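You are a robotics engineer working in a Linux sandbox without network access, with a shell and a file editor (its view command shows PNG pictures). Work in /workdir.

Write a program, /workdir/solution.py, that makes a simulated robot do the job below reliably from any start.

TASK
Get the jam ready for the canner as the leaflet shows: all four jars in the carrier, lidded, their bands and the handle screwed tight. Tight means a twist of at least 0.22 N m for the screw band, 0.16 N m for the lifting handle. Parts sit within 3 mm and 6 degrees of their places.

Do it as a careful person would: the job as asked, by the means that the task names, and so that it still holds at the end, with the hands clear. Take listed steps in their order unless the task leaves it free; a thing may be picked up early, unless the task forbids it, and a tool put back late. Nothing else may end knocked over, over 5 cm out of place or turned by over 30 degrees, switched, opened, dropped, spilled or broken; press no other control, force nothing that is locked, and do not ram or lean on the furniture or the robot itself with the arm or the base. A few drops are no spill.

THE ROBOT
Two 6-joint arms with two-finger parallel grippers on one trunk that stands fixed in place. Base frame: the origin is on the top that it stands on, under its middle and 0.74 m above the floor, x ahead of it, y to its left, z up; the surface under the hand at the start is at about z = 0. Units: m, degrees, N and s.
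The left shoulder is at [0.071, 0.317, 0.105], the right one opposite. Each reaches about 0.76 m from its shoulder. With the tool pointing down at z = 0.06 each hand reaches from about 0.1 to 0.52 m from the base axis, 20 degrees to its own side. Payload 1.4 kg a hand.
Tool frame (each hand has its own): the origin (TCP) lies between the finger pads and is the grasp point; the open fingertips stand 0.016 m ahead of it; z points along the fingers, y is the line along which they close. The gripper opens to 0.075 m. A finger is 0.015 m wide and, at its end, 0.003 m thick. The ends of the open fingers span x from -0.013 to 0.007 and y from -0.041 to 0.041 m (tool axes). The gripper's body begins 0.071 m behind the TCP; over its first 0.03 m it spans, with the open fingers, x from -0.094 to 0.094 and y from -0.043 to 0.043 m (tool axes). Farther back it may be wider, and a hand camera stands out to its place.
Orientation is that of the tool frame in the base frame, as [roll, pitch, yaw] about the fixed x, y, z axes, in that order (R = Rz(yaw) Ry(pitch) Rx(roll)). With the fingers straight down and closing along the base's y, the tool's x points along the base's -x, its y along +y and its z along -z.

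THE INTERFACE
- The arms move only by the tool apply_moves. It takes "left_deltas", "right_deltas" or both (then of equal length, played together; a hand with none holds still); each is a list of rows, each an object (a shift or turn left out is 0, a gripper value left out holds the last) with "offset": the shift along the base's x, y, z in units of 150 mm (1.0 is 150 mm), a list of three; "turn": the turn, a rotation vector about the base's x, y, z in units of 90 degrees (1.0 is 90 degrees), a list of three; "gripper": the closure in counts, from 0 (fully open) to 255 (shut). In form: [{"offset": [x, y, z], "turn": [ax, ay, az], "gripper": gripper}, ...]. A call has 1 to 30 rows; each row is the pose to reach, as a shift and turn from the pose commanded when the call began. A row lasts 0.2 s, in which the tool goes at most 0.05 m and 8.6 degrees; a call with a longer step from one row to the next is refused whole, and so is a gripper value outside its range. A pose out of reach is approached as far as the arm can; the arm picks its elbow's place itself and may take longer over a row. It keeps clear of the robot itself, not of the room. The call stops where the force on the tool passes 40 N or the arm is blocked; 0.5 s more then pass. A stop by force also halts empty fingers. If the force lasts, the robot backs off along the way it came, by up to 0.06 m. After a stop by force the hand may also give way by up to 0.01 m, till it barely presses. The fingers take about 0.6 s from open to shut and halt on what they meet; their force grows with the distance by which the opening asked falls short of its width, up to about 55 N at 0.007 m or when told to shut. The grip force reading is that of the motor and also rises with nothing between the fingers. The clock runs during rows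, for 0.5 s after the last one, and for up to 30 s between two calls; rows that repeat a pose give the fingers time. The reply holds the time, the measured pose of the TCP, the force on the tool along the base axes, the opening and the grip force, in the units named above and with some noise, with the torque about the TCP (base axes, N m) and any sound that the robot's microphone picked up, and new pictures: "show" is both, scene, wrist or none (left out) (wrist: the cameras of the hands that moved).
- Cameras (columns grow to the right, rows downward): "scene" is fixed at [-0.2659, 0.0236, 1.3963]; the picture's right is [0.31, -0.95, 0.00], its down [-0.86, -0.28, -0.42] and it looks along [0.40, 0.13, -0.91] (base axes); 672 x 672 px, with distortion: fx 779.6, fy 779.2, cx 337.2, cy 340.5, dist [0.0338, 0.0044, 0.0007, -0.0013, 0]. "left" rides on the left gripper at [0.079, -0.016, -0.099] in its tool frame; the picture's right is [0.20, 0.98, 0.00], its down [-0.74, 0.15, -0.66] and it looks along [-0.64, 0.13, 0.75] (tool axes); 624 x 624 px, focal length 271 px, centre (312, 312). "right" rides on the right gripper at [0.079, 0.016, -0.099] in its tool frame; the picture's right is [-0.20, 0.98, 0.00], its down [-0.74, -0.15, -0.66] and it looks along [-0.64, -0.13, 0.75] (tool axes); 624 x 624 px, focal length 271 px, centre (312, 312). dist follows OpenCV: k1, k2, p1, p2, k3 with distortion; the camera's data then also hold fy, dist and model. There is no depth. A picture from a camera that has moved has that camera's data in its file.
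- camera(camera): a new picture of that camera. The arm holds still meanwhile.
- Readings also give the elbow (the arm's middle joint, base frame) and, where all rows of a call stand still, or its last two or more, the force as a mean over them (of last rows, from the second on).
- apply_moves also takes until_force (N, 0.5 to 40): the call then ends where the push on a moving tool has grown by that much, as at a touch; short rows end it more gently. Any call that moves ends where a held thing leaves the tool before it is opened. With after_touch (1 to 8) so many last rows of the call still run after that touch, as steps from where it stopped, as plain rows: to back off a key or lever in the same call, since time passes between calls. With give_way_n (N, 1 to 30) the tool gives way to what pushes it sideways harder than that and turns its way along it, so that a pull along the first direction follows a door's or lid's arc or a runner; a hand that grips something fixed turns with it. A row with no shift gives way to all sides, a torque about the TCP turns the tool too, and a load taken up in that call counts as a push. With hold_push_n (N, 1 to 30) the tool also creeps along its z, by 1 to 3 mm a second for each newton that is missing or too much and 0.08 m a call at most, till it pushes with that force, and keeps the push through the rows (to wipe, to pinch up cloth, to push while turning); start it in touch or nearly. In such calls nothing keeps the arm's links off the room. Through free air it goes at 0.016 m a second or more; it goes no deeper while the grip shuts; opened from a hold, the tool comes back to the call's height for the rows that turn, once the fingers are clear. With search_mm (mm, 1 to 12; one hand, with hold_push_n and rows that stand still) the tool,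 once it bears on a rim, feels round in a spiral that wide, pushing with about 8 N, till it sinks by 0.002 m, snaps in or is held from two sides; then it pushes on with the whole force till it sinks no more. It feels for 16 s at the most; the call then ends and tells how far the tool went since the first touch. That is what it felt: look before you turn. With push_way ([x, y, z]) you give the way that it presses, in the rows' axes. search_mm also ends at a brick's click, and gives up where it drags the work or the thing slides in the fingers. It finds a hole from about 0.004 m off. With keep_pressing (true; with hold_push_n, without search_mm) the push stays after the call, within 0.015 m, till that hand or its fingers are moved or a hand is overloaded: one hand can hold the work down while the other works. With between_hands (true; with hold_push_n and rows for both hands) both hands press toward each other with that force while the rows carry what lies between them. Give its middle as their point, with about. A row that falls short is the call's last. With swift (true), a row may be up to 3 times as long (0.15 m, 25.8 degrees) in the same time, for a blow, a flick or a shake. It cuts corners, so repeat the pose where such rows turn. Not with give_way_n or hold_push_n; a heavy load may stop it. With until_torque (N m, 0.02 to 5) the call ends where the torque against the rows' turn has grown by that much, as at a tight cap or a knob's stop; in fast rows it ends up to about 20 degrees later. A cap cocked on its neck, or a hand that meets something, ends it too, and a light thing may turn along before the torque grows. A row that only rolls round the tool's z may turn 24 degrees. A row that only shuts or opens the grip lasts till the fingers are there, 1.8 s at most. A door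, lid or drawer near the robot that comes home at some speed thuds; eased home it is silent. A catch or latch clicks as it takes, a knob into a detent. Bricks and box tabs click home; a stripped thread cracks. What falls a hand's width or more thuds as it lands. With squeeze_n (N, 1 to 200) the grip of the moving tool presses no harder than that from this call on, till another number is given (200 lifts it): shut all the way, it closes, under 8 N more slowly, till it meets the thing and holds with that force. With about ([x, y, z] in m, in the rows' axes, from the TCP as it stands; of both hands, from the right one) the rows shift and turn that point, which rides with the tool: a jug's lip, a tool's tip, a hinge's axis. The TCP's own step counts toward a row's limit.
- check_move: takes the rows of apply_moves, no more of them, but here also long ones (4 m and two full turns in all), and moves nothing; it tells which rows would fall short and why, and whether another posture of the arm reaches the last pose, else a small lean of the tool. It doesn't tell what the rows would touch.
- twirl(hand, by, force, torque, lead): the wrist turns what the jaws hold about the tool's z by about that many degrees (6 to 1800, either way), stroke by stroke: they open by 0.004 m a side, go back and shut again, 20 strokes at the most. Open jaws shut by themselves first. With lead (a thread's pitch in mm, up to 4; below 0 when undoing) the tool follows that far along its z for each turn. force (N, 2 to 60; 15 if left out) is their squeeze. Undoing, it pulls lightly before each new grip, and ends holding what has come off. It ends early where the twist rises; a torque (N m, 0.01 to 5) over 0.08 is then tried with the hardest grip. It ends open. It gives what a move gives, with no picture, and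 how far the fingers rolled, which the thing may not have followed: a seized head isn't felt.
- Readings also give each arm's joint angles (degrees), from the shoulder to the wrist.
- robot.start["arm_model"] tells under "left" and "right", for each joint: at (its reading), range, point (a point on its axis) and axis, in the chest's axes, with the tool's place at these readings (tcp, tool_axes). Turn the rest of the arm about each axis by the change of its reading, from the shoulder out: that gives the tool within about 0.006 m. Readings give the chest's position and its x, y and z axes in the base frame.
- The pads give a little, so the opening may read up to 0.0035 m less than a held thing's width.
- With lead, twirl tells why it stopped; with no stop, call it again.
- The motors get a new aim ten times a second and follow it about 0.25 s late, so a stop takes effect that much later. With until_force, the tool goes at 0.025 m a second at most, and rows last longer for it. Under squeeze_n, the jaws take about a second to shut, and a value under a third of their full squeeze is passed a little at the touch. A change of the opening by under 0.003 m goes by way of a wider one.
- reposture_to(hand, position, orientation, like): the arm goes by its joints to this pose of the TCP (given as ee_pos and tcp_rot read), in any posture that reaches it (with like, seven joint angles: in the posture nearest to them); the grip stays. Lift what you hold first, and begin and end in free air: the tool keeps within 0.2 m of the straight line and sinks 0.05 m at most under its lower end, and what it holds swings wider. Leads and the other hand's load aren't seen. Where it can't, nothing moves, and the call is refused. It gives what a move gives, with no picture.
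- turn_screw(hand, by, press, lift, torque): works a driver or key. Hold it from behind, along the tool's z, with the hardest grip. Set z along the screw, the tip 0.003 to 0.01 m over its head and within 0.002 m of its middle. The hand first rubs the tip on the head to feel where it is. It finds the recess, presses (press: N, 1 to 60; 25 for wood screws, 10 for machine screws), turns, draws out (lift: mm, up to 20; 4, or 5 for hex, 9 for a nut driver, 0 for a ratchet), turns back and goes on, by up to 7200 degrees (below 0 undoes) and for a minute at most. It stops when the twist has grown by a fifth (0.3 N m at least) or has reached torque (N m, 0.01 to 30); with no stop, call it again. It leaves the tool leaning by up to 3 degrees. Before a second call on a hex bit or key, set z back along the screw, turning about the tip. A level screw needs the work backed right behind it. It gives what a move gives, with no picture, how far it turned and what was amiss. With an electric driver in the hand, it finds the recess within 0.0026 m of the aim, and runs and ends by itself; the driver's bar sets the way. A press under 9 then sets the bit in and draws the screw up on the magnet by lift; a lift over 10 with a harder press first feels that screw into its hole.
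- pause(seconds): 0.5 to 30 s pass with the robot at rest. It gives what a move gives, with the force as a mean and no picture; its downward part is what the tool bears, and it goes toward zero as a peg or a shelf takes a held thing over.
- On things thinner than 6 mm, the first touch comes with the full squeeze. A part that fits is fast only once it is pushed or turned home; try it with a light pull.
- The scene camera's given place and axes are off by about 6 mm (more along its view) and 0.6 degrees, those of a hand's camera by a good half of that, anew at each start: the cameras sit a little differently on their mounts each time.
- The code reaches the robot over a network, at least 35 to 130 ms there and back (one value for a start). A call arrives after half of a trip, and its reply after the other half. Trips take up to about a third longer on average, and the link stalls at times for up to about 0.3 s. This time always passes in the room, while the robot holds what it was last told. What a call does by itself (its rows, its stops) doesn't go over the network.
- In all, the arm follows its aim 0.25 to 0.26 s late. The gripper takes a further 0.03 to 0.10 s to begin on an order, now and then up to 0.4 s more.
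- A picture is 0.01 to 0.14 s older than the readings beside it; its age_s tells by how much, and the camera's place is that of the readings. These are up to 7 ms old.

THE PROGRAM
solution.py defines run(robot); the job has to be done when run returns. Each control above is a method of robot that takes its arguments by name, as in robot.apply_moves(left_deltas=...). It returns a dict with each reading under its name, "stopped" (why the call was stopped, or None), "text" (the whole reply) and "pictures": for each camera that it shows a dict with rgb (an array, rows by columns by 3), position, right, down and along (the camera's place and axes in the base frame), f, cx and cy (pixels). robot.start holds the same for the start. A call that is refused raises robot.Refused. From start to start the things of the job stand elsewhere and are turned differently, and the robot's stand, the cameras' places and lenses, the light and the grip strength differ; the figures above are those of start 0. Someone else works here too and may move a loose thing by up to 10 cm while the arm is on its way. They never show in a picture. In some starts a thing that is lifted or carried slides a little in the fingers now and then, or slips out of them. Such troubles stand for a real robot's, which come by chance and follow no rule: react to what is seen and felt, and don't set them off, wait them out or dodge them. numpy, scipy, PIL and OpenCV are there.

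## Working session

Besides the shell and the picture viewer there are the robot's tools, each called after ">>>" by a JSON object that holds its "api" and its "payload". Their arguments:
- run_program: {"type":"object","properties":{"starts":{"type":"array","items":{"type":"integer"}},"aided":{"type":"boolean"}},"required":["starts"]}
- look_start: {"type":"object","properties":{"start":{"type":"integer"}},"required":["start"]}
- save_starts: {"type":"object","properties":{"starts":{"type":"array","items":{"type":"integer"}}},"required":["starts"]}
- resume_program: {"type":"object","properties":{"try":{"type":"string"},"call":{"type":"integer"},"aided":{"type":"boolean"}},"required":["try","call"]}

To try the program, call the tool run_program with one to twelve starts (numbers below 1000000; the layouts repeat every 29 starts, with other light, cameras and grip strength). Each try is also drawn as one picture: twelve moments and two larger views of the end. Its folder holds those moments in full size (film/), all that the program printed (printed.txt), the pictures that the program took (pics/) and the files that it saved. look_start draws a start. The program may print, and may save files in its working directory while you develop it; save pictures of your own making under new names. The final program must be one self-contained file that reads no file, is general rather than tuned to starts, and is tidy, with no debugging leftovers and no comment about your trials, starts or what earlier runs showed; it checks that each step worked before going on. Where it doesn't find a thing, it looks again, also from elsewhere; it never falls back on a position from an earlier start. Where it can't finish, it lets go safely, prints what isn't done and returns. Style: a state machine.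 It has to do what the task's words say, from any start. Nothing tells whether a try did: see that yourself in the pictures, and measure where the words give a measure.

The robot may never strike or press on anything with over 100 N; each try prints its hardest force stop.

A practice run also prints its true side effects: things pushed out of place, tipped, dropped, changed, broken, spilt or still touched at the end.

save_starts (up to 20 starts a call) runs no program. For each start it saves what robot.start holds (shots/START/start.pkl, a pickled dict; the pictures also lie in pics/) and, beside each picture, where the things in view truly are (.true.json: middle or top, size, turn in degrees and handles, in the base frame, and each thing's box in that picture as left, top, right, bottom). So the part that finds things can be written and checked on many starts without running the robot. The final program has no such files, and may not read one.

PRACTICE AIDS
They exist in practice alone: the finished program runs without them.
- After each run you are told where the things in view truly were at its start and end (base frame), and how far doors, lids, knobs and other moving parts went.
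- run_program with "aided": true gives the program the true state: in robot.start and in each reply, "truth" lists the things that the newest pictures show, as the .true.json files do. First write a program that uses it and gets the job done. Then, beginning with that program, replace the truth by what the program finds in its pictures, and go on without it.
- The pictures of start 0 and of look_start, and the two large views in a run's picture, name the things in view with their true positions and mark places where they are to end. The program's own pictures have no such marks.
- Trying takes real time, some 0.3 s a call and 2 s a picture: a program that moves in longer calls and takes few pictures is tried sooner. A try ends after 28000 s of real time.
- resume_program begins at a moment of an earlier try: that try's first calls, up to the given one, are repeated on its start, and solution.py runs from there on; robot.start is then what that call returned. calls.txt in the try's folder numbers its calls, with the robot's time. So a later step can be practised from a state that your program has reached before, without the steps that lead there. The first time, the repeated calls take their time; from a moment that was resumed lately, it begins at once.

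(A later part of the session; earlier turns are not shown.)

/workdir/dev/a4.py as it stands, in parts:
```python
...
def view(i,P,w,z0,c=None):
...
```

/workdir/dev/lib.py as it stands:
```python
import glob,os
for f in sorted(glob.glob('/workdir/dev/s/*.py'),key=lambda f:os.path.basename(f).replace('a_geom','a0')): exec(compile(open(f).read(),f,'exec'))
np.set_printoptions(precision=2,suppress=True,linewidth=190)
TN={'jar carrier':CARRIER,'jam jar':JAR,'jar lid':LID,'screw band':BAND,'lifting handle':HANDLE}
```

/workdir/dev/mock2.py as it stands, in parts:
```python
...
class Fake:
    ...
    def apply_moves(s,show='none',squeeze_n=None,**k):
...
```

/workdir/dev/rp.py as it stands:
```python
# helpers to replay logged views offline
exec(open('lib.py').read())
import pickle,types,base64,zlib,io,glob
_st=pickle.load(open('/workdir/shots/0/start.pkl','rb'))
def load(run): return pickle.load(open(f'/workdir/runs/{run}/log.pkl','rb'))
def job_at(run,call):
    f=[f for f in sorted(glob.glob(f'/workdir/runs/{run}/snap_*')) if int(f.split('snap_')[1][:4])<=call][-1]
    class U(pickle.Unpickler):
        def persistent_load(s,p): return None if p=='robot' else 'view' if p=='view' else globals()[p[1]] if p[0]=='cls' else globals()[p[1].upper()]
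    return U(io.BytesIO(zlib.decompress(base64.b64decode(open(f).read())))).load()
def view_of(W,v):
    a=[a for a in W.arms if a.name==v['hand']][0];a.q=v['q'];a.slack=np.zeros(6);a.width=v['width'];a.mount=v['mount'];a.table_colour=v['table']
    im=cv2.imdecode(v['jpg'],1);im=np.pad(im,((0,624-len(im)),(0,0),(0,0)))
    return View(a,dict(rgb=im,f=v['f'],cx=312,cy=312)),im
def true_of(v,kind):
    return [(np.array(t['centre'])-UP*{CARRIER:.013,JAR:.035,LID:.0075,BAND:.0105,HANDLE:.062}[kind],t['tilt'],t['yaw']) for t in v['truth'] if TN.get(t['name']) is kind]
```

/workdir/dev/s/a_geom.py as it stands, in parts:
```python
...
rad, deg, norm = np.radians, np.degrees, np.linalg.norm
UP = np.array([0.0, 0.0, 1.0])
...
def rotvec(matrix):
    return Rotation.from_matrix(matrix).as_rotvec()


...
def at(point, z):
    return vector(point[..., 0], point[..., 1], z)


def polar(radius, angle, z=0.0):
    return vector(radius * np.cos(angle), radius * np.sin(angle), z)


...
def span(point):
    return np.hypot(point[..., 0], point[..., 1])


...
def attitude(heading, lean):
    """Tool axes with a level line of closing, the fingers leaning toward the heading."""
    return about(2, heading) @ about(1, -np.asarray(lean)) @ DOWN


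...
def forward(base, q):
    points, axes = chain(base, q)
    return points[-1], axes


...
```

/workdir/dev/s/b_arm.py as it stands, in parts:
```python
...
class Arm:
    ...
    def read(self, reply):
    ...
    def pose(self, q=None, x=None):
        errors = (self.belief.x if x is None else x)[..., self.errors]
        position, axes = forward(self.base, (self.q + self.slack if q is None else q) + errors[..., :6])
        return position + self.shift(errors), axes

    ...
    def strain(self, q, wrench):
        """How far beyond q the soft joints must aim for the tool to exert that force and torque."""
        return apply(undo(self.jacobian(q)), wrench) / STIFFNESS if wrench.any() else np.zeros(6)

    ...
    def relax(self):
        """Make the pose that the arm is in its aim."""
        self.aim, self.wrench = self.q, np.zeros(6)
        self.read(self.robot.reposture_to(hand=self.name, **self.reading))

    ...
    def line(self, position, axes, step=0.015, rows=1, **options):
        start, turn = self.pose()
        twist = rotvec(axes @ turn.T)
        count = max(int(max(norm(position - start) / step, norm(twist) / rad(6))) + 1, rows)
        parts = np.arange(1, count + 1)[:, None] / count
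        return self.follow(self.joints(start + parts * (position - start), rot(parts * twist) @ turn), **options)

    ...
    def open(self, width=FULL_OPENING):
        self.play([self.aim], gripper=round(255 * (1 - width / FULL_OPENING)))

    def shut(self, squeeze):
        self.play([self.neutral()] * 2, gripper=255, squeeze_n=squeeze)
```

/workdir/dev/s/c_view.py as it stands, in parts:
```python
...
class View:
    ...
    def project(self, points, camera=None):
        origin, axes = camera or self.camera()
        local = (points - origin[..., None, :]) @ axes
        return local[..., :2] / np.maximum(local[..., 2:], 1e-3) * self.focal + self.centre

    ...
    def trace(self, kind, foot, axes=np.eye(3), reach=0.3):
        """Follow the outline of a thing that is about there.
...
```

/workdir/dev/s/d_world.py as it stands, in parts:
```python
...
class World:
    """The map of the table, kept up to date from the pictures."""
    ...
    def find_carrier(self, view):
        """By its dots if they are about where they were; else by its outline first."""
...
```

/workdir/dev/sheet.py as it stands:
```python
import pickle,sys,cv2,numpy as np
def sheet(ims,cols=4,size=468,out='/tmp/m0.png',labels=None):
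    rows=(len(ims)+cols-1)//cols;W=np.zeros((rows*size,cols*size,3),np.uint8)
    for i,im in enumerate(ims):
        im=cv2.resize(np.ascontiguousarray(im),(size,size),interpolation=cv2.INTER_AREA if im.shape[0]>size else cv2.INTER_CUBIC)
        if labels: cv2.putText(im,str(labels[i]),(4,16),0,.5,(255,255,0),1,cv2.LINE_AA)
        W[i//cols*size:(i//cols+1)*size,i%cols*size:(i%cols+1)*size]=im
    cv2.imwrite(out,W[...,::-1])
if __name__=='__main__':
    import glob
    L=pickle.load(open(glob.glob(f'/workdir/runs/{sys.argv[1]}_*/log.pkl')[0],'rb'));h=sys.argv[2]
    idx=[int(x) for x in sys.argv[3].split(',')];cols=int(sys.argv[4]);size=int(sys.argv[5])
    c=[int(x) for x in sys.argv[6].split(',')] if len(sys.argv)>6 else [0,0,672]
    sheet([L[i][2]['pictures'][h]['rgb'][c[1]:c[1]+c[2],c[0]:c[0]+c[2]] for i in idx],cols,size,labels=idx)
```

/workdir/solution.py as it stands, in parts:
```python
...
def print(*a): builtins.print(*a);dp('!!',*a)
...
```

```bash
cd /workdir/runs; for k in 0 1 2 3 4 5 6 7 8 9 10 11; do echo "-- $k"; grep -E "\] check|\] choose" 024_start$k/out.txt | sed -E 's/array\(//g' | awk '/===/{k=$5; l=$6" "$8; next} /share/{print k,l,$0}' | grep -E "^(band|handle)" | cut -c1-150; done; echo; for kk in jar lid; do for k in 0 1 2 3 4 5 6 7 8 9 10 11; do grep -E "\] check|\] choose" 024_start$k/out.txt | sed -E 's/array\(//g' | awk -v K=$kk '/===/{k=$5; next} /share/&&k==K{printf "%s ", $5}'; done; echo; done
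```

```text
-- 0
band left 15 [265 717s] check share 0.53 measured ([0.9, 0.1, 0.1]), 0.8) true ([-0.7,  0.1, -0.5]), 0) yaw 56.0 below -139.0 diff 195.0
band left 29 [314 828s] check share 0.53 measured ([ 0. , -0.7, -0.8]), 0.3) true ([-0.3, -0.1, -0.5]), 0) yaw -90.0 below -21.0 diff 291.0
band left 8 [363 938s] check share 0.55 measured ([0. , 0.6, 0.3]), 1.8) true ([ 0.1, -0.3, -0.5]), 0) yaw -149.0 below 136.0 diff 75.0
band left 22 [473 1174s] check share 0.51 measured ([-0.8, -0.2,  0.2]), 1.1) true ([-1.1, -0.7, -0.5]), 0) yaw 97.0 below 112.0 diff 345.0
handle left 22 [595 1428s] check share 0.93 measured ([ 0.4,  0.3, -1.6]), 1.8) true ([0., 0., 0.]), 0) yaw -28.0 below 118.0 diff 214.0
-- 1
band right 15 [234 606s] check share 0.55 measured ([ 12.3,   2.7, -10. ]), 13.9) true ([ 0.2,  0.3, -0.5]), 0) yaw 74.0 below 34.0 diff 40.0
band right 15 [254 637s] check share 0.45 measured ([-0.7, -2.7,  1.4]), 2.5) true ([ 0.2,  0.3, -0.5]), 0) yaw -7.0 below -45.0 diff 38.0
band left 15 [309 766s] check share 0.55 measured ([-0.3,  2.5,  0.9]), 2.6) true ([-0.3,  1.2, -0.5]), 0) yaw -98.0 below 9.0 diff 253.0
band right 15 [368 893s] check share 0.32 measured ([ 0.8, -0.1,  0.4]), 0.9) true ([ 0.3, -0.2, -0.5]), 0) yaw 113.0 below -135.0 diff 248.0
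band left 15 [439 1053s] check share 0.54 measured ([0.6, 0.8, 1.2]), 1.7) true ([-0.2,  0.7, -0.5]), 0) yaw -48.0 below -70.0 diff 22.0
handle left 22 [551 1298s] check share 0.63 measured ([ 2.2, -0.8, -1.6]), 3.1) true ([0., 0., 0.]), 0) yaw 65.0 below 91.0 diff 334.0
-- 2
band left 15 [246 627s] check share 0.55 measured ([0.1, 0.9, 0.8]), 1.1) true ([-1. ,  1.2, -0.5]), 0) yaw -79.0 below 55.0 diff 226.0
band left 15 [302 741s] check share 0.56 measured ([ 0.4, -0.2, -0.8]), 0.5) true ([-1.2, -1. , -0.5]), 0) yaw 147.0 below -19.0 diff 166.0
band left 15 [372 906s] check share 0.53 measured ([-1.2,  1.8,  2.3]), 2.6) true ([ 0.3,  0.2, -0.5]), 0) yaw -21.0 below -16.0 diff 355.0
band left 15 [437 1058s] check share 0.53 measured ([-2. ,  0.6,  1.3]), 2.2) true ([-0.8, -0.3, -0.5]), 0) yaw -147.0 below 154.0 diff 59.0
-- 3
band left 15 [234 612s] check share 0.55 measured ([-0. ,  0.8,  0.1]), 0.7) true ([-0.6, -0.2, -0.5]), 0) yaw -114.0 below 96.0 diff 150.0
band left 22 [281 715s] check share 0.51 measured ([-0.1,  0.8,  1.3]), 0.2) true ([-1.2, -0.4, -0.5]), 0) yaw -51.0 below 111.0 diff 198.0
band left 15 [358 897s] check share 0.55 measured ([ 1.5, -0.6, -1.2]), 0.6) true ([-0.8, -0.6, -0.5]), 0) yaw -120.0 below 172.0 diff 68.0
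band left 15 [425 1056s] check share 0.57 measured ([-0.9,  0.8, -0.1]), 1.5) true ([-0.4,  0.2, -0.5]), 0) yaw -8.0 below 38.0 diff 314.0
handle left 22 [536 1306s] check share 0.9 measured ([ 1.7, -0.8, -2.3]), 1.4) true ([0., 0., 0.]), 0) yaw -45.0 below -124.0 diff 79.0
-- 4
-- 5
band right 15 [246 637s] check share 0.42 measured ([-0.2, -1.6,  0.7]), 0.8) true ([ 0. , -1.7, -0.5]), 0) yaw -139.0 below 169.0 diff 52.0
-- 6
band left 15 [246 626s] check share 0.53 measured ([-0.5,  0. , -0.3]), 1.3) true ([ 0.4, -0.6, -0.5]), 0) yaw 106.0 below -83.0 diff 189.0
band left 15 [293 730s] check share 0.54 measured ([-0.5,  0.9,  0.9]), 1.5) true ([-1.6, -0.4, -0.5]), 0) yaw 36.0 below -49.0 diff 85.0
band left 15 [347 857s] check share 0.24 measured None true ([-0.4, -0.4, -0.5]), 0) yaw 156.0 below -136.0 diff 292.0
band left 15 [475 1236s] check share 0.27 measured ([-0.9,  0.1,  0.3]), 0.3) true ([-1.4, -0.6, -0.5]), 0) yaw -5.0 below -89.0 diff 84.0
-- 7
band left 15 [254 666s] check share 0.55 measured ([-1. , -0.4,  2. ]), 1.3) true ([-0.3, -0.3, -0.5]), 0) yaw -76.0 below -171.0 diff 95.0
band left 22 [301 768s] check share 0.55 measured ([0.9, 1.1, 0.6]), 0.1) true ([-0.3,  0.3, -0.5]), 0) yaw -12.0 below 94.0 diff 254.0
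band left 22 [382 951s] check share 0.5 measured ([-1.3, -0.6,  1.6]), 1.1) true ([-0.7, -0.7, -0.5]), 0) yaw 120.0 below -78.0 diff 198.0
-- 8
band left 15 [260 708s] check share 0.54 measured ([0.2, 1.1, 0.5]), 2.3) true ([-0. , -0. , -0.5]), 0) yaw 14.0 below -59.0 diff 73.0
-- 9
band right 15 [262 723s] check share 0.55 measured ([12.4, -4.1, -9.3]), 12.4) true ([-0.3, -0.8, -0.5]), 0) yaw -140.0 below 11.0 diff 209.0
band right 15 [280 753s] check share 0.36 measured ([ 0.5, -1.4,  0.2]), 1.6) true ([ 0.7, -0.8, -0.5]), 0) yaw 160.0 below -48.0 diff 208.0
band right 8 [336 877s] check share 0.53 measured ([-0.2, -0.1,  1.3]), 0.9) true ([-0.8, -1.7, -0.5]), 0) yaw -130.0 below -5.0 diff 235.0
band right 8 [419 1074s] check share 0.55 measured ([12.3, -0.6, -9.2]), 12.4) true ([-0.2,  0.7, -0.5]), 0) yaw 4.0 below 140.0 diff 224.0
band right 8 [436 1108s] check share 0.55 measured ([10.9, -1. , -8. ]), 10.2) true ([-0.2, -0.3, -0.5]), 0) yaw -25.0 below 112.0 diff 223.0
band right 8 [455 1144s] check share 0.55 measured ([10.1, -1.1, -7.4]), 10.4) true ([-0.2,  0.7, -0.5]), 0) yaw -65.0 below 72.0 diff 223.0
band right 8 [473 1179s] check share 0.54 measured ([13.5, -0.8, -9.7]), 11.7) true ([ 0.8,  0.7, -0.5]), 0) yaw -96.0 below 42.0 diff 222.0
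band right 8 [493 1216s] check share 0.55 measured ([12.9, -0.1, -7.9]), 13.2) true ([ 0.8,  0.7, -0.5]), 0) yaw -150.0 below -11.0 diff 221.0
-- 10
band left 15 [230 593s] check share 0.54 measured ([-0.6,  0.3,  0.5]), 1.4) true ([-1.2,  0.3, -0.5]), 0) yaw 96.0 below -138.0 diff 234.0
band left 8 [281 709s] check share 0.54 measured ([ 0. , -0. ,  0.3]), 0.2) true ([ 0.3,  0.2, -0.5]), 0) yaw 163.0 below 97.0 diff 66.0
band left 22 [337 828s] check share 0.51 measured ([ 0.1, -1.1,  0.3]), 0.9) true ([ 0.2, -1.3, -0.5]), 0) yaw -99.0 below -137.0 diff 38.0
band left 22 [413 1000s] check share 0.52 measured ([-1.4,  0.3,  0.7]), 0.7) true ([-1.3, -0.2, -0.5]), 0) yaw -110.0 below 20.0 diff 230.0
handle left 22 [538 1262s] check share 0.86 measured ([ 1.2,  0. , -1.9]), 3.3) true ([0., 0., 0.]), 0) yaw -135.0 below -95.0 diff 320.0
-- 11
band right 15 [238 635s] check share 0.55 measured ([ 0.4,  0.4, -1.2]), 0.6) true ([-0.3, -1.3, -0.5]), 0) yaw 12.0 below -67.0 diff 79.0
band left 15 [305 786s] check share 0.55 measured ([-2. , -1.1,  2.9]), 2.3) true ([-0.3,  0.3, -0.5]), 0) yaw 90.0 below -161.0 diff 251.0

0.99 0.93 0.96 1.0 1.0 1.0 0.92 0.98 0.57 0.63 0.58 0.95 1.0 1.0 0.98 1.0 1.0 1.0 1.0 0.99 1.0 1.0 1.0 1.0 1.0 1.0 1.0 0.98 0.65 0.76 0.58 0.67 0.77 0.59 0.64 0.93 0.67 0.64 1.0 0.75 1.0 0.93 1.0 0.95 0.95 1.0 1.0 0.99 
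1.0 0.99 1.0 1.0 1.0 1.0 1.0 1.0 1.0 1.0 1.0 1.0 1.0 1.0 1.0 0.96 1.0 1.0 1.0 1.0 1.0 1.0 1.0 1.0 0.96 0.95 1.0 1.0 1.0 1.0 0.99 1.0 1.0 1.0 1.0 1.0 1.0 1.0 1.0 1.0 1.0 1.0 1.0 1.0 1.0 1.0 
```

```bash
cd /workdir/runs; echo START2; awk '/=== handle/{c++} c>=1' 024_start2/out.txt | cut -c1-230 | head -60; echo START4; grep -B8 -A3 "left the tool;" 024_start4/out.txt | cut -c1-230 | head -30;  awk '/=== lid/{c++} c>=3' 024_start4/out.txt | cut -c1-230 | uniq | tail -62 | head -40
```

```text
START2
[437 1058s] choose === handle left lean 29 from [562.1 392.4] r511 roll 0 to 0 [384.4 201.2] r339 roll 0 stroke [ 90. -80.] cost -0.2
[440 1068s] approach seen-true [-8.4 -1.   0. ]
     settle [5.  1.8 2.1] -> [-0.6  0.6 -0.2] [ 0.1 -0.1 -0.3] 1
     settle [-0.9 -0.1 -1. ] -> [-0.9 -0.1 -1. ] [-0.4  0.3  0.3] 0
[443 1074s] grasp 
[444 1076s] lift w 0.0311 grip [-4.   0.1  5. ] tilt [-0.6 -3.3] sd [0.6 0.2 0.7] held True abs [ 0.4  2.1 -0.9] truetilt 1
[446 1082s] carry w 0.0311 grip [-3.6  0.2  4.4] tilt [-0.6 -3.2] sd [0.5 0.1 0.7] held True REL [-0.8  1.7  1.4] dots False car False truetilt 4
     settle [-1.9  0.7 -1.5] -> [-0.6 -0.1 -1.6] [ 0.5  0.4 -0.6] 5
!! place: the handle doesn't go in
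[455 1098s] recover -> carry
[456 1103s] carry w 0.0311 grip [-3.3  0.1  4.1] tilt [-0.6 -2.8] sd [0.5 0.1 0.7] held True REL [-1.6 -0.1  0.4] dots True car True truetilt 3
     settle [-1.3  0.6 -3.3] -> [-0.4 -0.3 -2.1] [-0.2 -0.   2.3] 3
!! place: the handle doesn't go in
[463 1115s] recover -> carry
[465 1121s] carry w 0.0311 grip [-3.2  0.2  4.1] tilt [-0.5 -2.8] sd [0.5 0.1 0.7] held True REL [-0.5  1.5  0.7] dots True car True truetilt 4
     settle [-1.1  0.1 -0.9] -> [-0.2  0.  -1.3] [ 0.5 -0.2 -1.2] 1
!! place: the handle doesn't go in
[470 1129s] recover -> carry
[471 1134s] carry w 0.0311 grip [-3.4  0.2  4.3] tilt [-0.5 -2.6] sd [0.5 0.1 0.6] held True REL [-1.4  1.   0.7] dots False car False truetilt 4
     settle [-1.6  0.5 -3.8] -> [ 0.7 -0.5 -1.1] [ 0.3 -0.3 -0.8] 6
!! place: the handle doesn't go in
[481 1151s] recover -> carry
[483 1158s] carry w 0.0311 grip [-3.1  0.2  3.8] tilt [-0.4 -1.2] sd [0.4 0.1 0.6] held True abs [-3.6 -1.6  0.3] truetilt 4
     settle [-0.8  0.3 -0.5] -> [-0.8  0.3 -0.5] [ 0.6  0.4 -0.1] 0
[486 1162s] place off [-2.6  3.1  0.3] F [ 1.  -1.2  5.7] -> release
[488 1165s] release 
[489 1167s] check 
[489 1167s] choose 
[506 1237s] survey 
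   l [ 0.2  0.6 -0.9  3.6  1.2 -5.8] [-1.7  0.5  0.1  3.6 -4.  -5.2] sd [0.3 0.1 0.1 0.1 0.1 0.2] [2.6 2.2 1.  0.2 0.3 0.3]
   r [ 0.2  0.7 -0.2 -2.3  0.7 -2.3] [ 2.1 -2.  -0.7  7.8  2.9 -2.4] sd [0.3 0.1 0.2 0.2 0.1 0.3] [2.6 2.3 1.  0.5 0.5 0.7]
   missing 0 n 1 C [384.4 201.3   0. ] leaflet (array([600., 136.,   0.]), np.float64(-5.0))
[506 1237s] choose === handle left lean 15 from [182.5  11. ] r314 roll 30 to 0 [384.4 201.3] r339 roll 50 stroke [ 90. -90.] cost -0.3
!! approach: the handle isn't where it was
[514 1264s] recover -> choose
[514 1264s] choose 
[531 1333s] survey 
   l [ 0.2  0.6 -0.8  3.6  1.2 -5.8] [-1.2  1.3 -0.1  3.5 -4.  -5.2] sd [0.3 0.1 0.1 0.1 0.  0.2] [2.6 2.2 1.  0.2 0.3 0.3]
   r [ 0.2  0.7 -0.  -2.4  0.7 -2.3] [ 2.6 -1.4 -0.4  7.8  2.9 -2.3] sd [0.3 0.1 0.2 0.2 0.1 0.3] [2.6 2.4 1.1 0.4 0.5 0.7]
   missing 0 n 1 C [384.5 201.3   0. ] leaflet (array([600., 136.,   0.]), np.float64(-5.0))
[531 1333s] choose === handle left lean 22 from [181.3  11.8] r313 roll -50 to 0 [384.5 201.3] r339 roll -50 stroke [ 90. -90.] cost -0.2
!! approach: the handle isn't where it was
[539 1360s] recover -> choose
[539 1360s] choose 
[584 1547s] survey 
   l [ 0.1  0.6 -0.8  3.5  1.2 -5.8] [-1.9  0.7 -1.   3.5 -4.  -5.1] sd [0.3 0.1 0.1 0.1 0.  0.2] [2.6 2.2 0.8 0.2 0.3 0.3]
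   r [ 0.2  0.7  0.  -2.5  0.8 -2.4] [ 2.7 -1.1 -0.6  7.8  2.9 -2.2] sd [0.3 0.1 0.2 0.2 0.1 0.3] [2.7 2.3 1.3 0.4 0.5 0.7]
   missing 1 n 0 C [384.6 201.2   0. ] leaflet (array([600., 136.,   0.]), np.float64(-5.0))
!! No handle is in sight and within reach.
[584 1547s] choose 
[585 1552s] finish 
!! Not in place: 1 handle(s)
END calls 585 time 1552.0 cpu 127.626226812
START4
[54 188s] release 
[55 191s] check share 1.0 measured None true (array([ 0.2, -0.4, -0. ]), 0) 
[55 191s] choose === jar left lean 15 from [273.2 371.2] r225 roll 0 to 2 [255.4 108.2] r274 roll 0 stroke None cost -2.1
[58 202s] approach seen-true [ 2.  -0.8  0. ]
     settle [ 0.1  0.2 -0.4] -> [ 0.1  0.2 -0.4] [-0.  -0.1  0.4] 0
     settle [ 0.1  1.  -0.2] -> [ 0.1  1.  -0.2] [ 0.1 -0.   0. ] 0
[60 207s] grasp 
[61 209s] lift w 0.0533 grip [ 0.  -0.1  3.8] tilt [0.1 0.8] sd [0.5 0.2 0.8] held True abs [ 1.2 -0.6 -0.9] truetilt 1
    text 62 ['stopped in row 8 (left hand): the held thing left the tool; the commanded pose is now the measured one']
!! carry: the left arm was stopped: stopped in row 8 (left hand): the held thing left the tool; the commanded pose is now the measured one
[66 220s] recover -> choose
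[66 220s] choose === jar left lean 8 from [270.7 380.8] r226 roll 50 to 2 [255.3 108.1] r274 roll 50 stroke None cost -2.0
[69 229s] approach seen-true [ 3.1 -1.1  0. ]
[164 463s] choose === lid right lean 22 from [ 384.7 -210.7] r337 roll -50 to 1 [203.9 186.4] r507 roll -10 stroke None cost -1.1
[170 486s] approach seen-true [-0.2 -0.5 -0.5]
     settle [0.8 2.  0.4] -> [-1.2  1.3 -0.1] [0.7 1.  0.3] 1
     settle [ 0.   2.3 -0.3] -> [ 0.4  0.9 -0.7] [0.4 0.9 0.9] 4
[177 500s] grasp 
[178 502s] lift w 0.043 grip [-2.  -0.1 12.5] tilt [ 0.2 -1. ] sd [0.7 0.2 1. ] held True abs [-1.6  0.2 -0.2] truetilt 1
[180 511s] carry w 0.043 grip [-2.3 -0.2 11.7] tilt [-0.2 -1.2] sd [0.7 0.2 1. ] held True REL [-1.2 -3.5  3.5] dots True car True truetilt 2
     settle [-2.2 -0.  -2.3] -> [0.5 1.8 3.4] [ 0.  -0.2  0.6] 6
!! place: the lid doesn't go in
[190 529s] recover -> carry
!! carry: no clear route for the right arm
[191 531s] recover -> carry
!! carry: no clear route for the right arm
!! recover: out of the right arm's reach
!! Not in place: 2 lid(s), 4 band(s), 1 handle(s)
END calls 191 time 530.9 cpu 52.573785884
```

```bash
cd /workdir/runs; echo START8; uniq 024_start8/out.txt | tail -18 | cut -c1-230; echo START7;  grep -v settle 024_start7/out.txt | grep -A8 -B3 "isn't where" | cut -c1-200;  grep -v settle 024_start7/out.txt | awk '/^\[38[0-9]/{c++} c>=1' | cut -c1-300 | head -70
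```

```text
START8
[232 656s] tug None
[236 666s] regrip turned 180 w 0.0504 
[240 678s] screw turned 360 w 0.0504 [180 N20 F15/1 M-0.06 z-4.7] [360 N20 F17/2 M0.09 z-6.9]
[240 678s] tug None
[244 687s] regrip turned 360 w 0.0504 
[246 691s] screw turned 410 w 0.0504 [360 N20 F18/1 M-0.05 z-6.1] [410 N20 F19/3 M0.06 z-6.7]
    text 256 ['taken']
[257 704s] tighten turned 490 w 0.0506 [410 N34 F25/8 M0.05 z-11.0] [420 N34 F30/9 M0.05 z-13.1] [430 N36 F30/7 M0.09 z-13.5] [440 N38 F32/10 M0.04 z-13.8] [450 N39 F29/9 M0.06 z-13.8] [460 N41 F30/8 M0.12 z-14.0] [470 N43 F37/13 
[259 706s] release 
[260 708s] check share 0.54 measured (array([0.2, 1.1, 0.5]), 2.3) true (array([-0. , -0. , -0.5]), 0) yaw 14.0 below -59.0 diff 73.0
[260 708s] choose === band left lean 15 from [448.7   5.6] r488 roll 0 to 3 [452.7 249. ] r396 roll 0 stroke [ 90. -90.] cost -1.6
!! approach: the band isn't where it was
[265 724s] recover -> choose
[265 724s] choose === band left lean 8 from [449.9   5.7] r489 roll 50 to 3 [452.7 248.9] r396 roll 50 stroke [ 90. -90.] cost -1.4
!! approach: the band isn't where it was
!! recover: out of the left arm's reach
!! Not in place: 3 band(s), 1 handle(s)
END calls 268 time 733.8 cpu 71.451222154
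START7
[119 349s] release 
[120 351s] check share 1.0 measured (array([-1.2,  0.2, -0.5]), 1.2) true (array([-0.3, -0.3,  0. ]), 0) 
[120 351s] choose === lid left lean 15 from [208.8  22.4] r315 roll 0 to 1 [355.8 142.4] r335 roll 0 stroke None cost -2.0
!! approach: the lid isn't where it was
[126 371s] recover -> choose
[126 371s] choose === lid left lean 8 from [210.8 123.3] r232 roll 50 to 1 [355.7 142.4] r335 roll 50 stroke None cost -2.1
[129 383s] approach seen-true [-1.2 -0.7 -0.5]
[131 386s] grasp 
[132 388s] lift w 0.043 grip [ 0.8 -0.1 11.7] tilt [-0.2 -0.3] sd [0.6 0.2 0.8] held True abs [-1.7  0.1  0.7] truetilt 1
[133 393s] carry w 0.043 grip [ 1.1 -0.1 11.4] tilt [-0.  -0.6] sd [0.6 0.2 0.8] held True REL [ 0.2 -0.4  0.4] dots True car True truetilt 0
[136 397s] place off [-1.   0.6 -0.1] F [ 1.5 -0.7  6.7] -> release
[138 400s] release 
[381 949s] release 
[382 951s] check share 0.5 measured (array([-1.3, -0.6,  1.6]), 1.1) true (array([-0.7, -0.7, -0.5]), 0) yaw 120.0 below -78.0 diff 198.0
[382 951s] choose === band right lean 35 from [ 494.5 -370.2] r440 roll 0 to 3 [461.   63.3] r541 roll 10 stroke [ 50. -40.] cost 1.0
[388 974s] approach seen-true [-0.6 -3.2 -0.5]
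[400 997s] grasp 
[401 999s] lift w 0.0504 grip [-0.5  0.2  8.9] tilt [ 0.3 -1.8] sd [0.6 0.2 0.8] held True abs [-0.4 -3.3 -1.9] truetilt 1
[403 1007s] carry w 0.05 grip [ 1.   0.2 14.6] tilt [ 0.2 -4.1] sd [0.6 0.2 1. ] held True REL [0.2 0.9 1.1] dots True car True truetilt 1
[412 1024s] place off [-0.8 -1.2 -1.2] F [3.6 1.4 2.8] -> engage
!! engage: out of the right arm's reach
[413 1026s] recover -> carry
[414 1029s] carry w 0.05 grip [ 1.7  0.2 13.7] tilt [ 0.2 -5.5] sd [0.5 0.2 0.8] held True REL [-0.1 -0.  -0.3] dots True car True truetilt 2
[423 1046s] place off [-1.9 -1.1 -2.2] F [3.  2.9 3.9] -> engage
!! engage: out of the right arm's reach
[424 1048s] recover -> carry
!! carry: no clear route for the right arm
[425 1050s] recover -> carry
[426 1052s] carry w 0.05 grip [ 1.8  0.2 13.5] tilt [ 0.2 -6.7] sd [0.4 0.2 0.7] held True REL [-0.6 -0.2 -0.4] dots True car True truetilt 2
!! place: the band doesn't go in
[436 1071s] recover -> carry
[438 1078s] carry w 0.0504 grip [ 1.8  0.2 13.5] tilt [ 0.2 -6.7] sd [7.1 0.2 7.1] held False abs [-1.5  2.  -5.3] truetilt 89
[447 1095s] place off [-1.9  3.4  7.8] F [-1.4 -2.7 12.9] -> release
[449 1097s] release 
[450 1099s] check 
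[450 1099s] choose 
[495 1290s] survey 
   l [-0.2  0.4 -0.1 -0.1  0.6  0.4] [0.5 0.1 1.1 4.8 0.  4.3] sd [0.3 0.1 0.1 0.1 0.  0.2] [2.6 2.2 0.9 0.2 0.4 0.4]
   r [-0.3  0.7  0.3 -0.7  2.3 -1.7] [ 1.9 -1.2 -0.5  3.   0.8 -0.2] sd [0.3 0.1 0.2 0.1 0.1 0.3] [2.7 2.3 1.2 0.3 0.5 0.6]
   missing 1 n 1 C [408.2 102.9   0. ] leaflet (array([584.,  60.,   0.]), np.float64(5.0))
!! No band is in sight and within reach.
[495 1290s] choose 
[496 1295s] finish 
!! Not in place: 1 band(s), 1 handle(s)
END calls 496 time 1294.8 cpu 107.023105452
```

```bash
cd /workdir/runs; echo START0; grep -B9 -A8 "doesn't go in" 024_start0/out.txt | cut -c1-200; echo START10;  grep -v settle 024_start10/out.txt | grep -A5 -B2 "isn't where" | cut -c1-200; echo START9;  grep -v settle 024_start9/out.txt | grep -A5 -B2 "isn't where" | cut -c1-200; cat ../dev/vs.py; cat ../dev/t12.py
```

```text
START0
[92 302s] check share 0.96 measured None true (array([-0.7,  1.1, -0. ]), 0) 
[92 302s] choose === jar left lean 0 from [168.1 366.9] r127 roll -50 to 1 [335.1 199.7] r293 roll -20 stroke None cost 0.4
[96 315s] approach seen-true [0.3 0.2 0. ]
     settle [0.3 1.  0. ] -> [0.3 1.  0. ] [-0.  -0.1  0. ] 0
     settle [ 0.3  0.8 -0.4] -> [ 0.3  0.8 -0.4] [-0.1 -0.   0. ] 0
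[98 320s] grasp 
[99 322s] lift w 0.0534 grip [-0.3 -0.2  3.1] tilt [0.4 0.2] sd [0.6 0.2 0.7] held True abs [-0.9  0.9  0.1] truetilt 0
[101 328s] carry w 0.0534 grip [-0.  -0.2 -1. ] tilt [0.6 2.3] sd [1.4 0.2 1.1] held True REL [-2.6  0.3  3.9] dots True car True truetilt 0
     settle [-0.   0.2 -3. ] -> [-0.   0.2 -3. ] [ 0.   0.3 -0.2] 0
!! place: the jar doesn't go in
[105 336s] recover -> carry
[106 341s] carry w 0.0534 grip [-6.7 -0.2  5.6] tilt [ 0.6 11.5] sd [1.2 0.2 0.9] held True REL [ 1.1 -1.3 -2.4] dots True car True truetilt 5
     settle [ 0.2 -0.2 -1.7] -> [ 0.2 -0.2 -1.7] [-0.   0.3  0.4] 0
[109 346s] place off [ 0.  -0.4  1.7] F [ 0.9  0.4 10.3] -> release
[111 349s] release 
[112 351s] check share 1.0 measured None true (array([ 1.1,  0.7, -0. ]), 0) 
[112 351s] choose === lid left lean 15 from [194.2 146.2] r204 roll 50 to 1 [335.1 199.9] r293 roll 50 stroke None cost -2.4
[115 364s] approach seen-true [ 1.   0.2 -0.5]
START10
[230 593s] check share 0.54 measured (array([-0.6,  0.3,  0.5]), 1.4) true (array([-1.2,  0.3, -0.5]), 0) yaw 96.0 below -138.0 diff 234.0
[230 593s] choose === band left lean 15 from [ 229.8 -122.6] r455 roll 0 to 1 [346.2 254.7] r290 roll 0 stroke [ 90. -90.] cost -1.3
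!! approach: the band isn't where it was
[237 614s] recover -> choose
[237 614s] choose === band left lean 8 from [184.    0.3] r324 roll 30 to 1 [345.9 254.5] r289 roll 50 stroke [ 90. -90.] cost -1.0
[240 625s] approach seen-true [ 0.5 -0.2 -0.5]
[242 630s] grasp 
[243 632s] lift w 0.051 grip [ 0.9 -0.2  5.8] tilt [ 0.3 -0.3] sd [0.5 0.2 0.7] held True abs [-1.7  0.   2.3] truetilt 1
START9
[336 877s] check share 0.53 measured (array([-0.2, -0.1,  1.3]), 0.9) true (array([-0.8, -1.7, -0.5]), 0) yaw -130.0 below -5.0 diff 235.0
[336 877s] choose === band right lean 8 from [ 128.1 -612.8] r320 roll 0 to 1 [ 176.8 -128.8] r207 roll 0 stroke [ 90. -90.] cost -0.7
!! approach: the band isn't where it was
[343 899s] recover -> choose
[343 899s] choose === band right lean 0 from [ 128.3 -613. ] r320 roll 50 to 2 [ 182.5 -221.9] r145 roll 40 stroke [ 90. -90.] cost -0.2
!! approach: the band isn't where it was
[350 918s] recover -> choose
[350 918s] choose === band right lean 22 from [ 380.5 -711.5] r522 roll -40 to None [ 296. -468.] r290 roll -50 stroke None cost 0.4
[353 928s] approach seen-true [ 1.8 -3.5 -0.5]
[358 938s] grasp 
[359 940s] lift w 0.0504 grip [0.9 0.2 9. ] tilt [ 0.5 -1.4] sd [0.4 0.2 0.7] held True abs [ 2.  -3.9  0.5] truetilt 1
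# vs.py run_start call,call,... cols size : contact sheet of logged views
import pickle,sys,cv2,numpy as np
from sheet import sheet
L,V=pickle.load(open(f'/workdir/runs/{sys.argv[1]}/log.pkl','rb'))
want=sys.argv[2].split(',')
S=[v for v in V if str(v['call']) in want or v['state'] in want]
ims=[np.pad(cv2.imdecode(v['jpg'],1),((0,184),(0,0),(0,0))) for v in S][:int(sys.argv[5]) if len(sys.argv)>5 else 99]
cols=int(sys.argv[3]);size=int(sys.argv[4]);h=size*440//624
W=np.zeros(((len(ims)+cols-1)//cols*h,cols*size,3),np.uint8)
for i,(im,v) in enumerate(zip(ims,S)):
    im=cv2.resize(im[:440],(size,h),interpolation=cv2.INTER_AREA if size<624 else cv2.INTER_CUBIC);cv2.putText(im,f"{v['call']} {v['state']}",(4,14),0,.45,(255,255,0),1,cv2.LINE_AA)
    W[i//cols*h:(i//cols+1)*h,i%cols*size:(i%cols+1)*size]=im
cv2.imwrite('/tmp/m0.png',W[...,::-1])
exec(open('rp.py').read())
run='023_start19';L,V=load(run);J=job_at(run,424);W=J.world;ims=[]
for c in (418,419,423,425,561):
    v=[v for v in V if v['call']==c][0];view,im=view_of(W,v);a=view.arm
    foot,axes=W.carried(*a.pose()) if c in(423,425) else (true_of(v,HANDLE)[0][0],np.eye(3))
    m=view.collar(foot,axes);p=view.project((foot+axes[:,2]*.022)[None])[0];print(c,m and m.offsets-p)
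    if not m: continue
    o=m.offsets.astype(int)-25;big=cv2.resize(im[o[1]:o[1]+50,o[0]:o[0]+50],None,fx=6,fy=6,interpolation=cv2.INTER_CUBIC)
    facing=bearing(axes.T@(view.camera()[0]-foot))+rad(np.arange(-80,81,20))
    for (r,h),col in zip(((.007,.021),(.004,.024),(.007,0)),((255,0,0),(0,255,0),(0,0,255),(255,255,0),(255,0,255))):
        for q in view.project(foot+polar(r,facing,h)@axes.T)+m.offsets-p: cv2.circle(big,tuple(((q-o+.5)*6).astype(int)),1,col,-1)
    ims.append(big)
from sheet import sheet
sheet(ims,5,300)
```

```bash
cd /workdir/dev; cat > /tmp/tail.py <<'EOF'
np.set_printoptions(precision=1,suppress=True,linewidth=220)
def run(robot):
    W=World(robot);a=W.arms[1]
    def show(t,o):
        ex=[l for l in o['text'].split('\n') if l.strip() and not l.startswith(('left','right','chest','time','truth','picture'))]
        print(t,'F',a.force,'gap',deg(a.aim-a.q),'p',a.pose()[0]*1e3,'t',o['time'],ex)
    def raw(aims,**k):
        start,axes=forward(a.base,a.aim)
        rows=[{"offset":((p-start)/.15).tolist(),"turn":(rotvec(R@axes.T)/rad(90)).tolist()} for p,R in zip(*forward(a.base,np.array(aims)))]
        o=a.read(robot.apply_moves(right_deltas=rows,**k));a.aim=aims[-1];return o
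    P=a.base+polar(.49,rad(-30));R=attitude(rad(-30),rad(22))
    a.line(at(P,.12),R);a.shut(200)
    for mode in ('hold','hold_rows','give'):
        try:
            a.line(at(P,.03),R,wrench=np.zeros(6));a.line(at(P,.014),R,step=.004);show('down',a.line(at(P,.012),R,rows=5,wrench=[0,0,-22,0,0,0]))
            q=a.q
            if mode=='hold':
                for i in range(3): show('hold',raw([a.aim]*12,hold_push_n=30,push_way=[0,0,-1]))
                show('plain',raw([a.aim]*3))
            else:
                for N in (26,29,32,35,37):
                    aim=q+a.strain(q,np.array([0,0,-N,0,0,0.]))
                    show(f'{mode} {N}',o:=raw(list(np.linspace(a.aim,aim,5)[1:]),**(dict(hold_push_n=30,push_way=[0,0,-1]) if mode=='hold_rows' else dict(give_way_n=30))))
                    if o['stopped']: break
        except (Trouble,robot.Refused) as e: print(mode,e)
        for _ in range(2):
            try: a.line(at(P,.05),R,wrench=np.zeros(6),rows=8)
            except (Trouble,robot.Refused) as e: print('up',e)
        a.relax()
EOF
cat s/a_geom.py s/a2_kinds.py s/b_arm.py s/c_view.py s/d_world.py /tmp/tail.py > ../solution.py; python -m py_compile ../solution.py
```

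```text
(no output)
```

>>> {"api": "run_program", "payload": {"starts": [5], "aided": true}}

```text
start 5: the program ran to its end; ended at 60 s after 31 calls; force stops 0; side effects: none; picture: runs/025_start5/film.png
truly, at the start (base frame, m): jar carrier middle [0.413, 0.028, 0.013], turned -88.0 degrees; jam jar middle [0.215, 0.252, 0.035], turned -144.0 degrees; jar lid middle [0.223, 0.021, 0.008], turned -25.0 degrees; jam jar middle [0.197, 0.117, 0.035], turned -80.0 degrees; jar lid middle [0.152, -0.058, 0.008], turned -103.0 degrees; jam jar middle [0.37, 0.275, 0.035], turned 144.0 degrees; jar lid middle [0.562, -0.314, 0.008], turned -141.0 degrees; jam jar middle [0.466, 0.27, 0.035], turned -135.0 degrees; jar lid middle [0.269, -0.119, 0.008], turned 89.0 degrees; screw band middle [0.201, -0.461, 0.011], turned -147.0 degrees; screw band middle [0.245, -0.197, 0.011], turned -35.0 degrees; screw band middle [0.395, -0.29, 0.011], turned -61.0 degrees; screw band middle [0.388, -0.463, 0.011], turned 88.0 degrees; lifting handle middle [0.26, 0.375, 0.062], turned -93.0 degrees; handle holder middle [0.323, 0.44, 0.014], turned -90.0 degrees; leaflet middle [0.68, 0.146, 0.133], turned -87.0 degrees
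truly, at the end (base frame, m): jar carrier middle [0.413, 0.028, 0.013], turned -88.0 degrees; jam jar middle [0.215, 0.252, 0.035], turned -144.0 degrees; jar lid middle [0.223, 0.021, 0.008], turned -25.0 degrees; jam jar middle [0.197, 0.117, 0.035], turned -80.0 degrees; jar lid middle [0.152, -0.058, 0.008], turned -103.0 degrees; jam jar middle [0.37, 0.275, 0.035], turned 144.0 degrees; jar lid middle [0.562, -0.314, 0.008], turned -141.0 degrees; jam jar middle [0.466, 0.27, 0.035], turned -135.0 degrees; jar lid middle [0.269, -0.119, 0.008], turned 89.0 degrees; screw band middle [0.201, -0.461, 0.011], turned -147.0 degrees; screw band middle [0.245, -0.197, 0.011], turned -35.0 degrees; screw band middle [0.395, -0.29, 0.011], turned -61.0 degrees; screw band middle [0.388, -0.463, 0.011], turned 88.0 degrees; lifting handle middle [0.26, 0.375, 0.062], turned -93.0 degrees; handle holder middle [0.323, 0.44, 0.014], turned -90.0 degrees; leaflet middle [0.68, 0.146, 0.133], turned -87.0 degrees
down F [-1.1 -0.6 25.8] gap [ 0.5  8.3  5.7  4.   0.5 -0.8] p [ 480.2 -544.8   14.3] t 12.5 []
hold F [-2.9  0.6 29.6] gap [ 0.5  7.7  5.6  4.4  0.5 -0.8] p [ 479.9 -544.7    9.3] t 15.4 []
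hold F [-2.6  0.4 30. ] gap [ 0.5  7.7  5.6  4.4  0.6 -0.8] p [ 479.8 -544.8    9.2] t 18.4 []
hold F [-2.8  0.8 30.3] gap [ 0.5  7.7  5.6  4.4  0.6 -0.8] p [ 479.8 -544.8    9.2] t 21.4 []
plain F [-2.4  1.  31.2] gap [ 0.5  7.7  5.6  4.4  0.6 -0.8] p [ 479.8 -544.8    9.2] t 22.5 []
down F [-0.8  0.  27.3] gap [-0.   8.6  5.4  4.3  0.4 -0.7] p [ 480.2 -543.4   14.9] t 33.2 []
hold_rows 26 F [-0.1 -0.3 27.7] gap [ 0.   8.1  5.4  6.7  0.2 -0.2] p [ 478.6 -542.9   10. ] t 34.6 []
hold_rows 29 F [0.1 1.2 5.8] gap [ 0.  10.3  6.3  7.9 -0.  -0.2] p [ 482.3 -544.6   20.1] t 36.4 ['stops so far: 1', 'stopped in row 4 (right hand): the arm was blocked (hand on something outside); the commanded pose is now the measured one']
down F [-0.9  0.1 24.7] gap [ 0.3  8.3  5.7  4.1  0.9 -0.2] p [ 480.6 -544.    14.7] t 49.6 ['stops so far: 1']
give 26 F [ 0.6 -0.2 25.7] gap [ 0.1  8.8  5.1  6.8  0.3 -0. ] p [ 478.8 -544.1   13.4] t 51.0 ['stops so far: 1']
give 29 F [ 1.  -0.7 27.1] gap [0.2 9.2 5.9 7.5 0.3 0. ] p [ 477.8 -544.1    9.2] t 52.3 ['stops so far: 1']
give 32 F [ 0.6 -0.4 29.1] gap [ 0.2 10.1  6.6  8.2  0.3  0. ] p [ 477.6 -544.     8.5] t 53.7 ['stops so far: 1']
give 35 F [-1.   1.7  5.7] gap [ 0.  12.4  7.6  9.5  0.1 -0.1] p [ 482.8 -546.    20.6] t 54.4 ['stops so far: 2', 'stopped in row 1 (right hand): the arm was blocked (hand on something outside); the commanded pose is now the measured one']
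up the right arm was stopped: out of reach
```

```bash
cd /workdir/dev; cat > t15.py <<'EOF'
# crops with the true outline for chosen views: t15.py kind run:call,call ...
exec(open('rp.py').read())
import sys
kind=globals()[sys.argv[1]];ims=[]
for spec in sys.argv[2:]:
    run,calls=spec.split(':');run=run if '_' in run else '024_start'+run;L,V=load(run)
    for c in map(int,calls.split(',')):
        v=[v for v in V if v['call']==c][0];W=job_at(run,c).world;view,im=view_of(W,v);W.find_carrier(view)
        T=true_of(v,kind);o=view.arm.pose()[0];foot=min((t[0] for t in T),key=lambda f:span(f-o))
        tr=view.trace(kind,foot);p=view.project((foot+UP*kind.height/2)[None])[0];size=np.ptp(view.project(foot+polar(kind.radius,np.arange(8)*.785,kind.height)),axis=0).max()
        h=int(size*.85)+8;x0,y0=(p-h).astype(int);k=300/(2*h)
        big=cv2.resize(np.pad(im,((300,300),(300,300),(0,0)))[y0+300:y0+300+2*h,x0+300:x0+300+2*h],(300,300),interpolation=cv2.INTER_CUBIC)
        if tr:
            m=tr[0];px=view.project(foot+m.points);px=px+m.normals*(m.offsets-(px*m.normals).sum(1))[:,None]
            for q in px: cv2.circle(big,tuple(((q-[x0,y0]+.5)*k).astype(int)),2,(255,0,255),-1)
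        cv2.putText(big,f"{run[9:]}:{c} {v['state']} {tr and round(tr[1],2)}",(3,14),0,.5,(255,255,0),1,cv2.LINE_AA);ims.append(big)
from sheet import sheet
sheet(ims,5,300)
EOF
python - <<'EOF'
import pickle
for k,lo,hi in ((8,260,268),(10,230,237),(9,336,350),(1,228,236),(9,415,420),(6,340,348)):
    L,V=pickle.load(open(f'/workdir/runs/024_start{k}/log.pkl','rb'));print(k,[(v['call'],v['state']) for v in V if lo<=v['call']<=hi])
EOF
```

```text
8 [(260, 'check'), (262, 'approach'), (264, 'recover'), (265, 'recover'), (267, 'approach')]
10 [(230, 'check'), (233, 'approach'), (234, 'approach'), (236, 'recover'), (237, 'recover')]
9 [(336, 'check'), (339, 'approach'), (340, 'approach'), (342, 'recover'), (343, 'recover'), (345, 'approach'), (346, 'approach'), (348, 'recover'), (350, 'recover')]
1 [(231, 'check'), (233, 'check'), (234, 'check')]
9 [(416, 'check'), (418, 'check'), (419, 'check')]
6 [(344, 'check'), (346, 'check'), (347, 'check'), (348, 'survey')]
```

```bash
cd /workdir/dev; python t15.py BAND 8:262,264,267 10:233,234,236 9:339,340,346 1:231,233,234 9:416 6:344,346; cat sheet.py
```

```text
import pickle,sys,cv2,numpy as np
def sheet(ims,cols=4,size=468,out='/tmp/m0.png',labels=None):
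    rows=(len(ims)+cols-1)//cols;W=np.zeros((rows*size,cols*size,3),np.uint8)
    for i,im in enumerate(ims):
        im=cv2.resize(np.ascontiguousarray(im),(size,size),interpolation=cv2.INTER_AREA if im.shape[0]>size else cv2.INTER_CUBIC)
        if labels: cv2.putText(im,str(labels[i]),(4,16),0,.5,(255,255,0),1,cv2.LINE_AA)
        W[i//cols*size:(i//cols+1)*size,i%cols*size:(i%cols+1)*size]=im
    cv2.imwrite(out,W[...,::-1])
if __name__=='__main__':
    import glob
    L=pickle.load(open(glob.glob(f'/workdir/runs/{sys.argv[1]}_*/log.pkl')[0],'rb'));h=sys.argv[2]
    idx=[int(x) for x in sys.argv[3].split(',')];cols=int(sys.argv[4]);size=int(sys.argv[5])
    c=[int(x) for x in sys.argv[6].split(',')] if len(sys.argv)>6 else [0,0,672]
    sheet([L[i][2]['pictures'][h]['rgb'][c[1]:c[1]+c[2],c[0]:c[0]+c[2]] for i in idx],cols,size,labels=idx)
```

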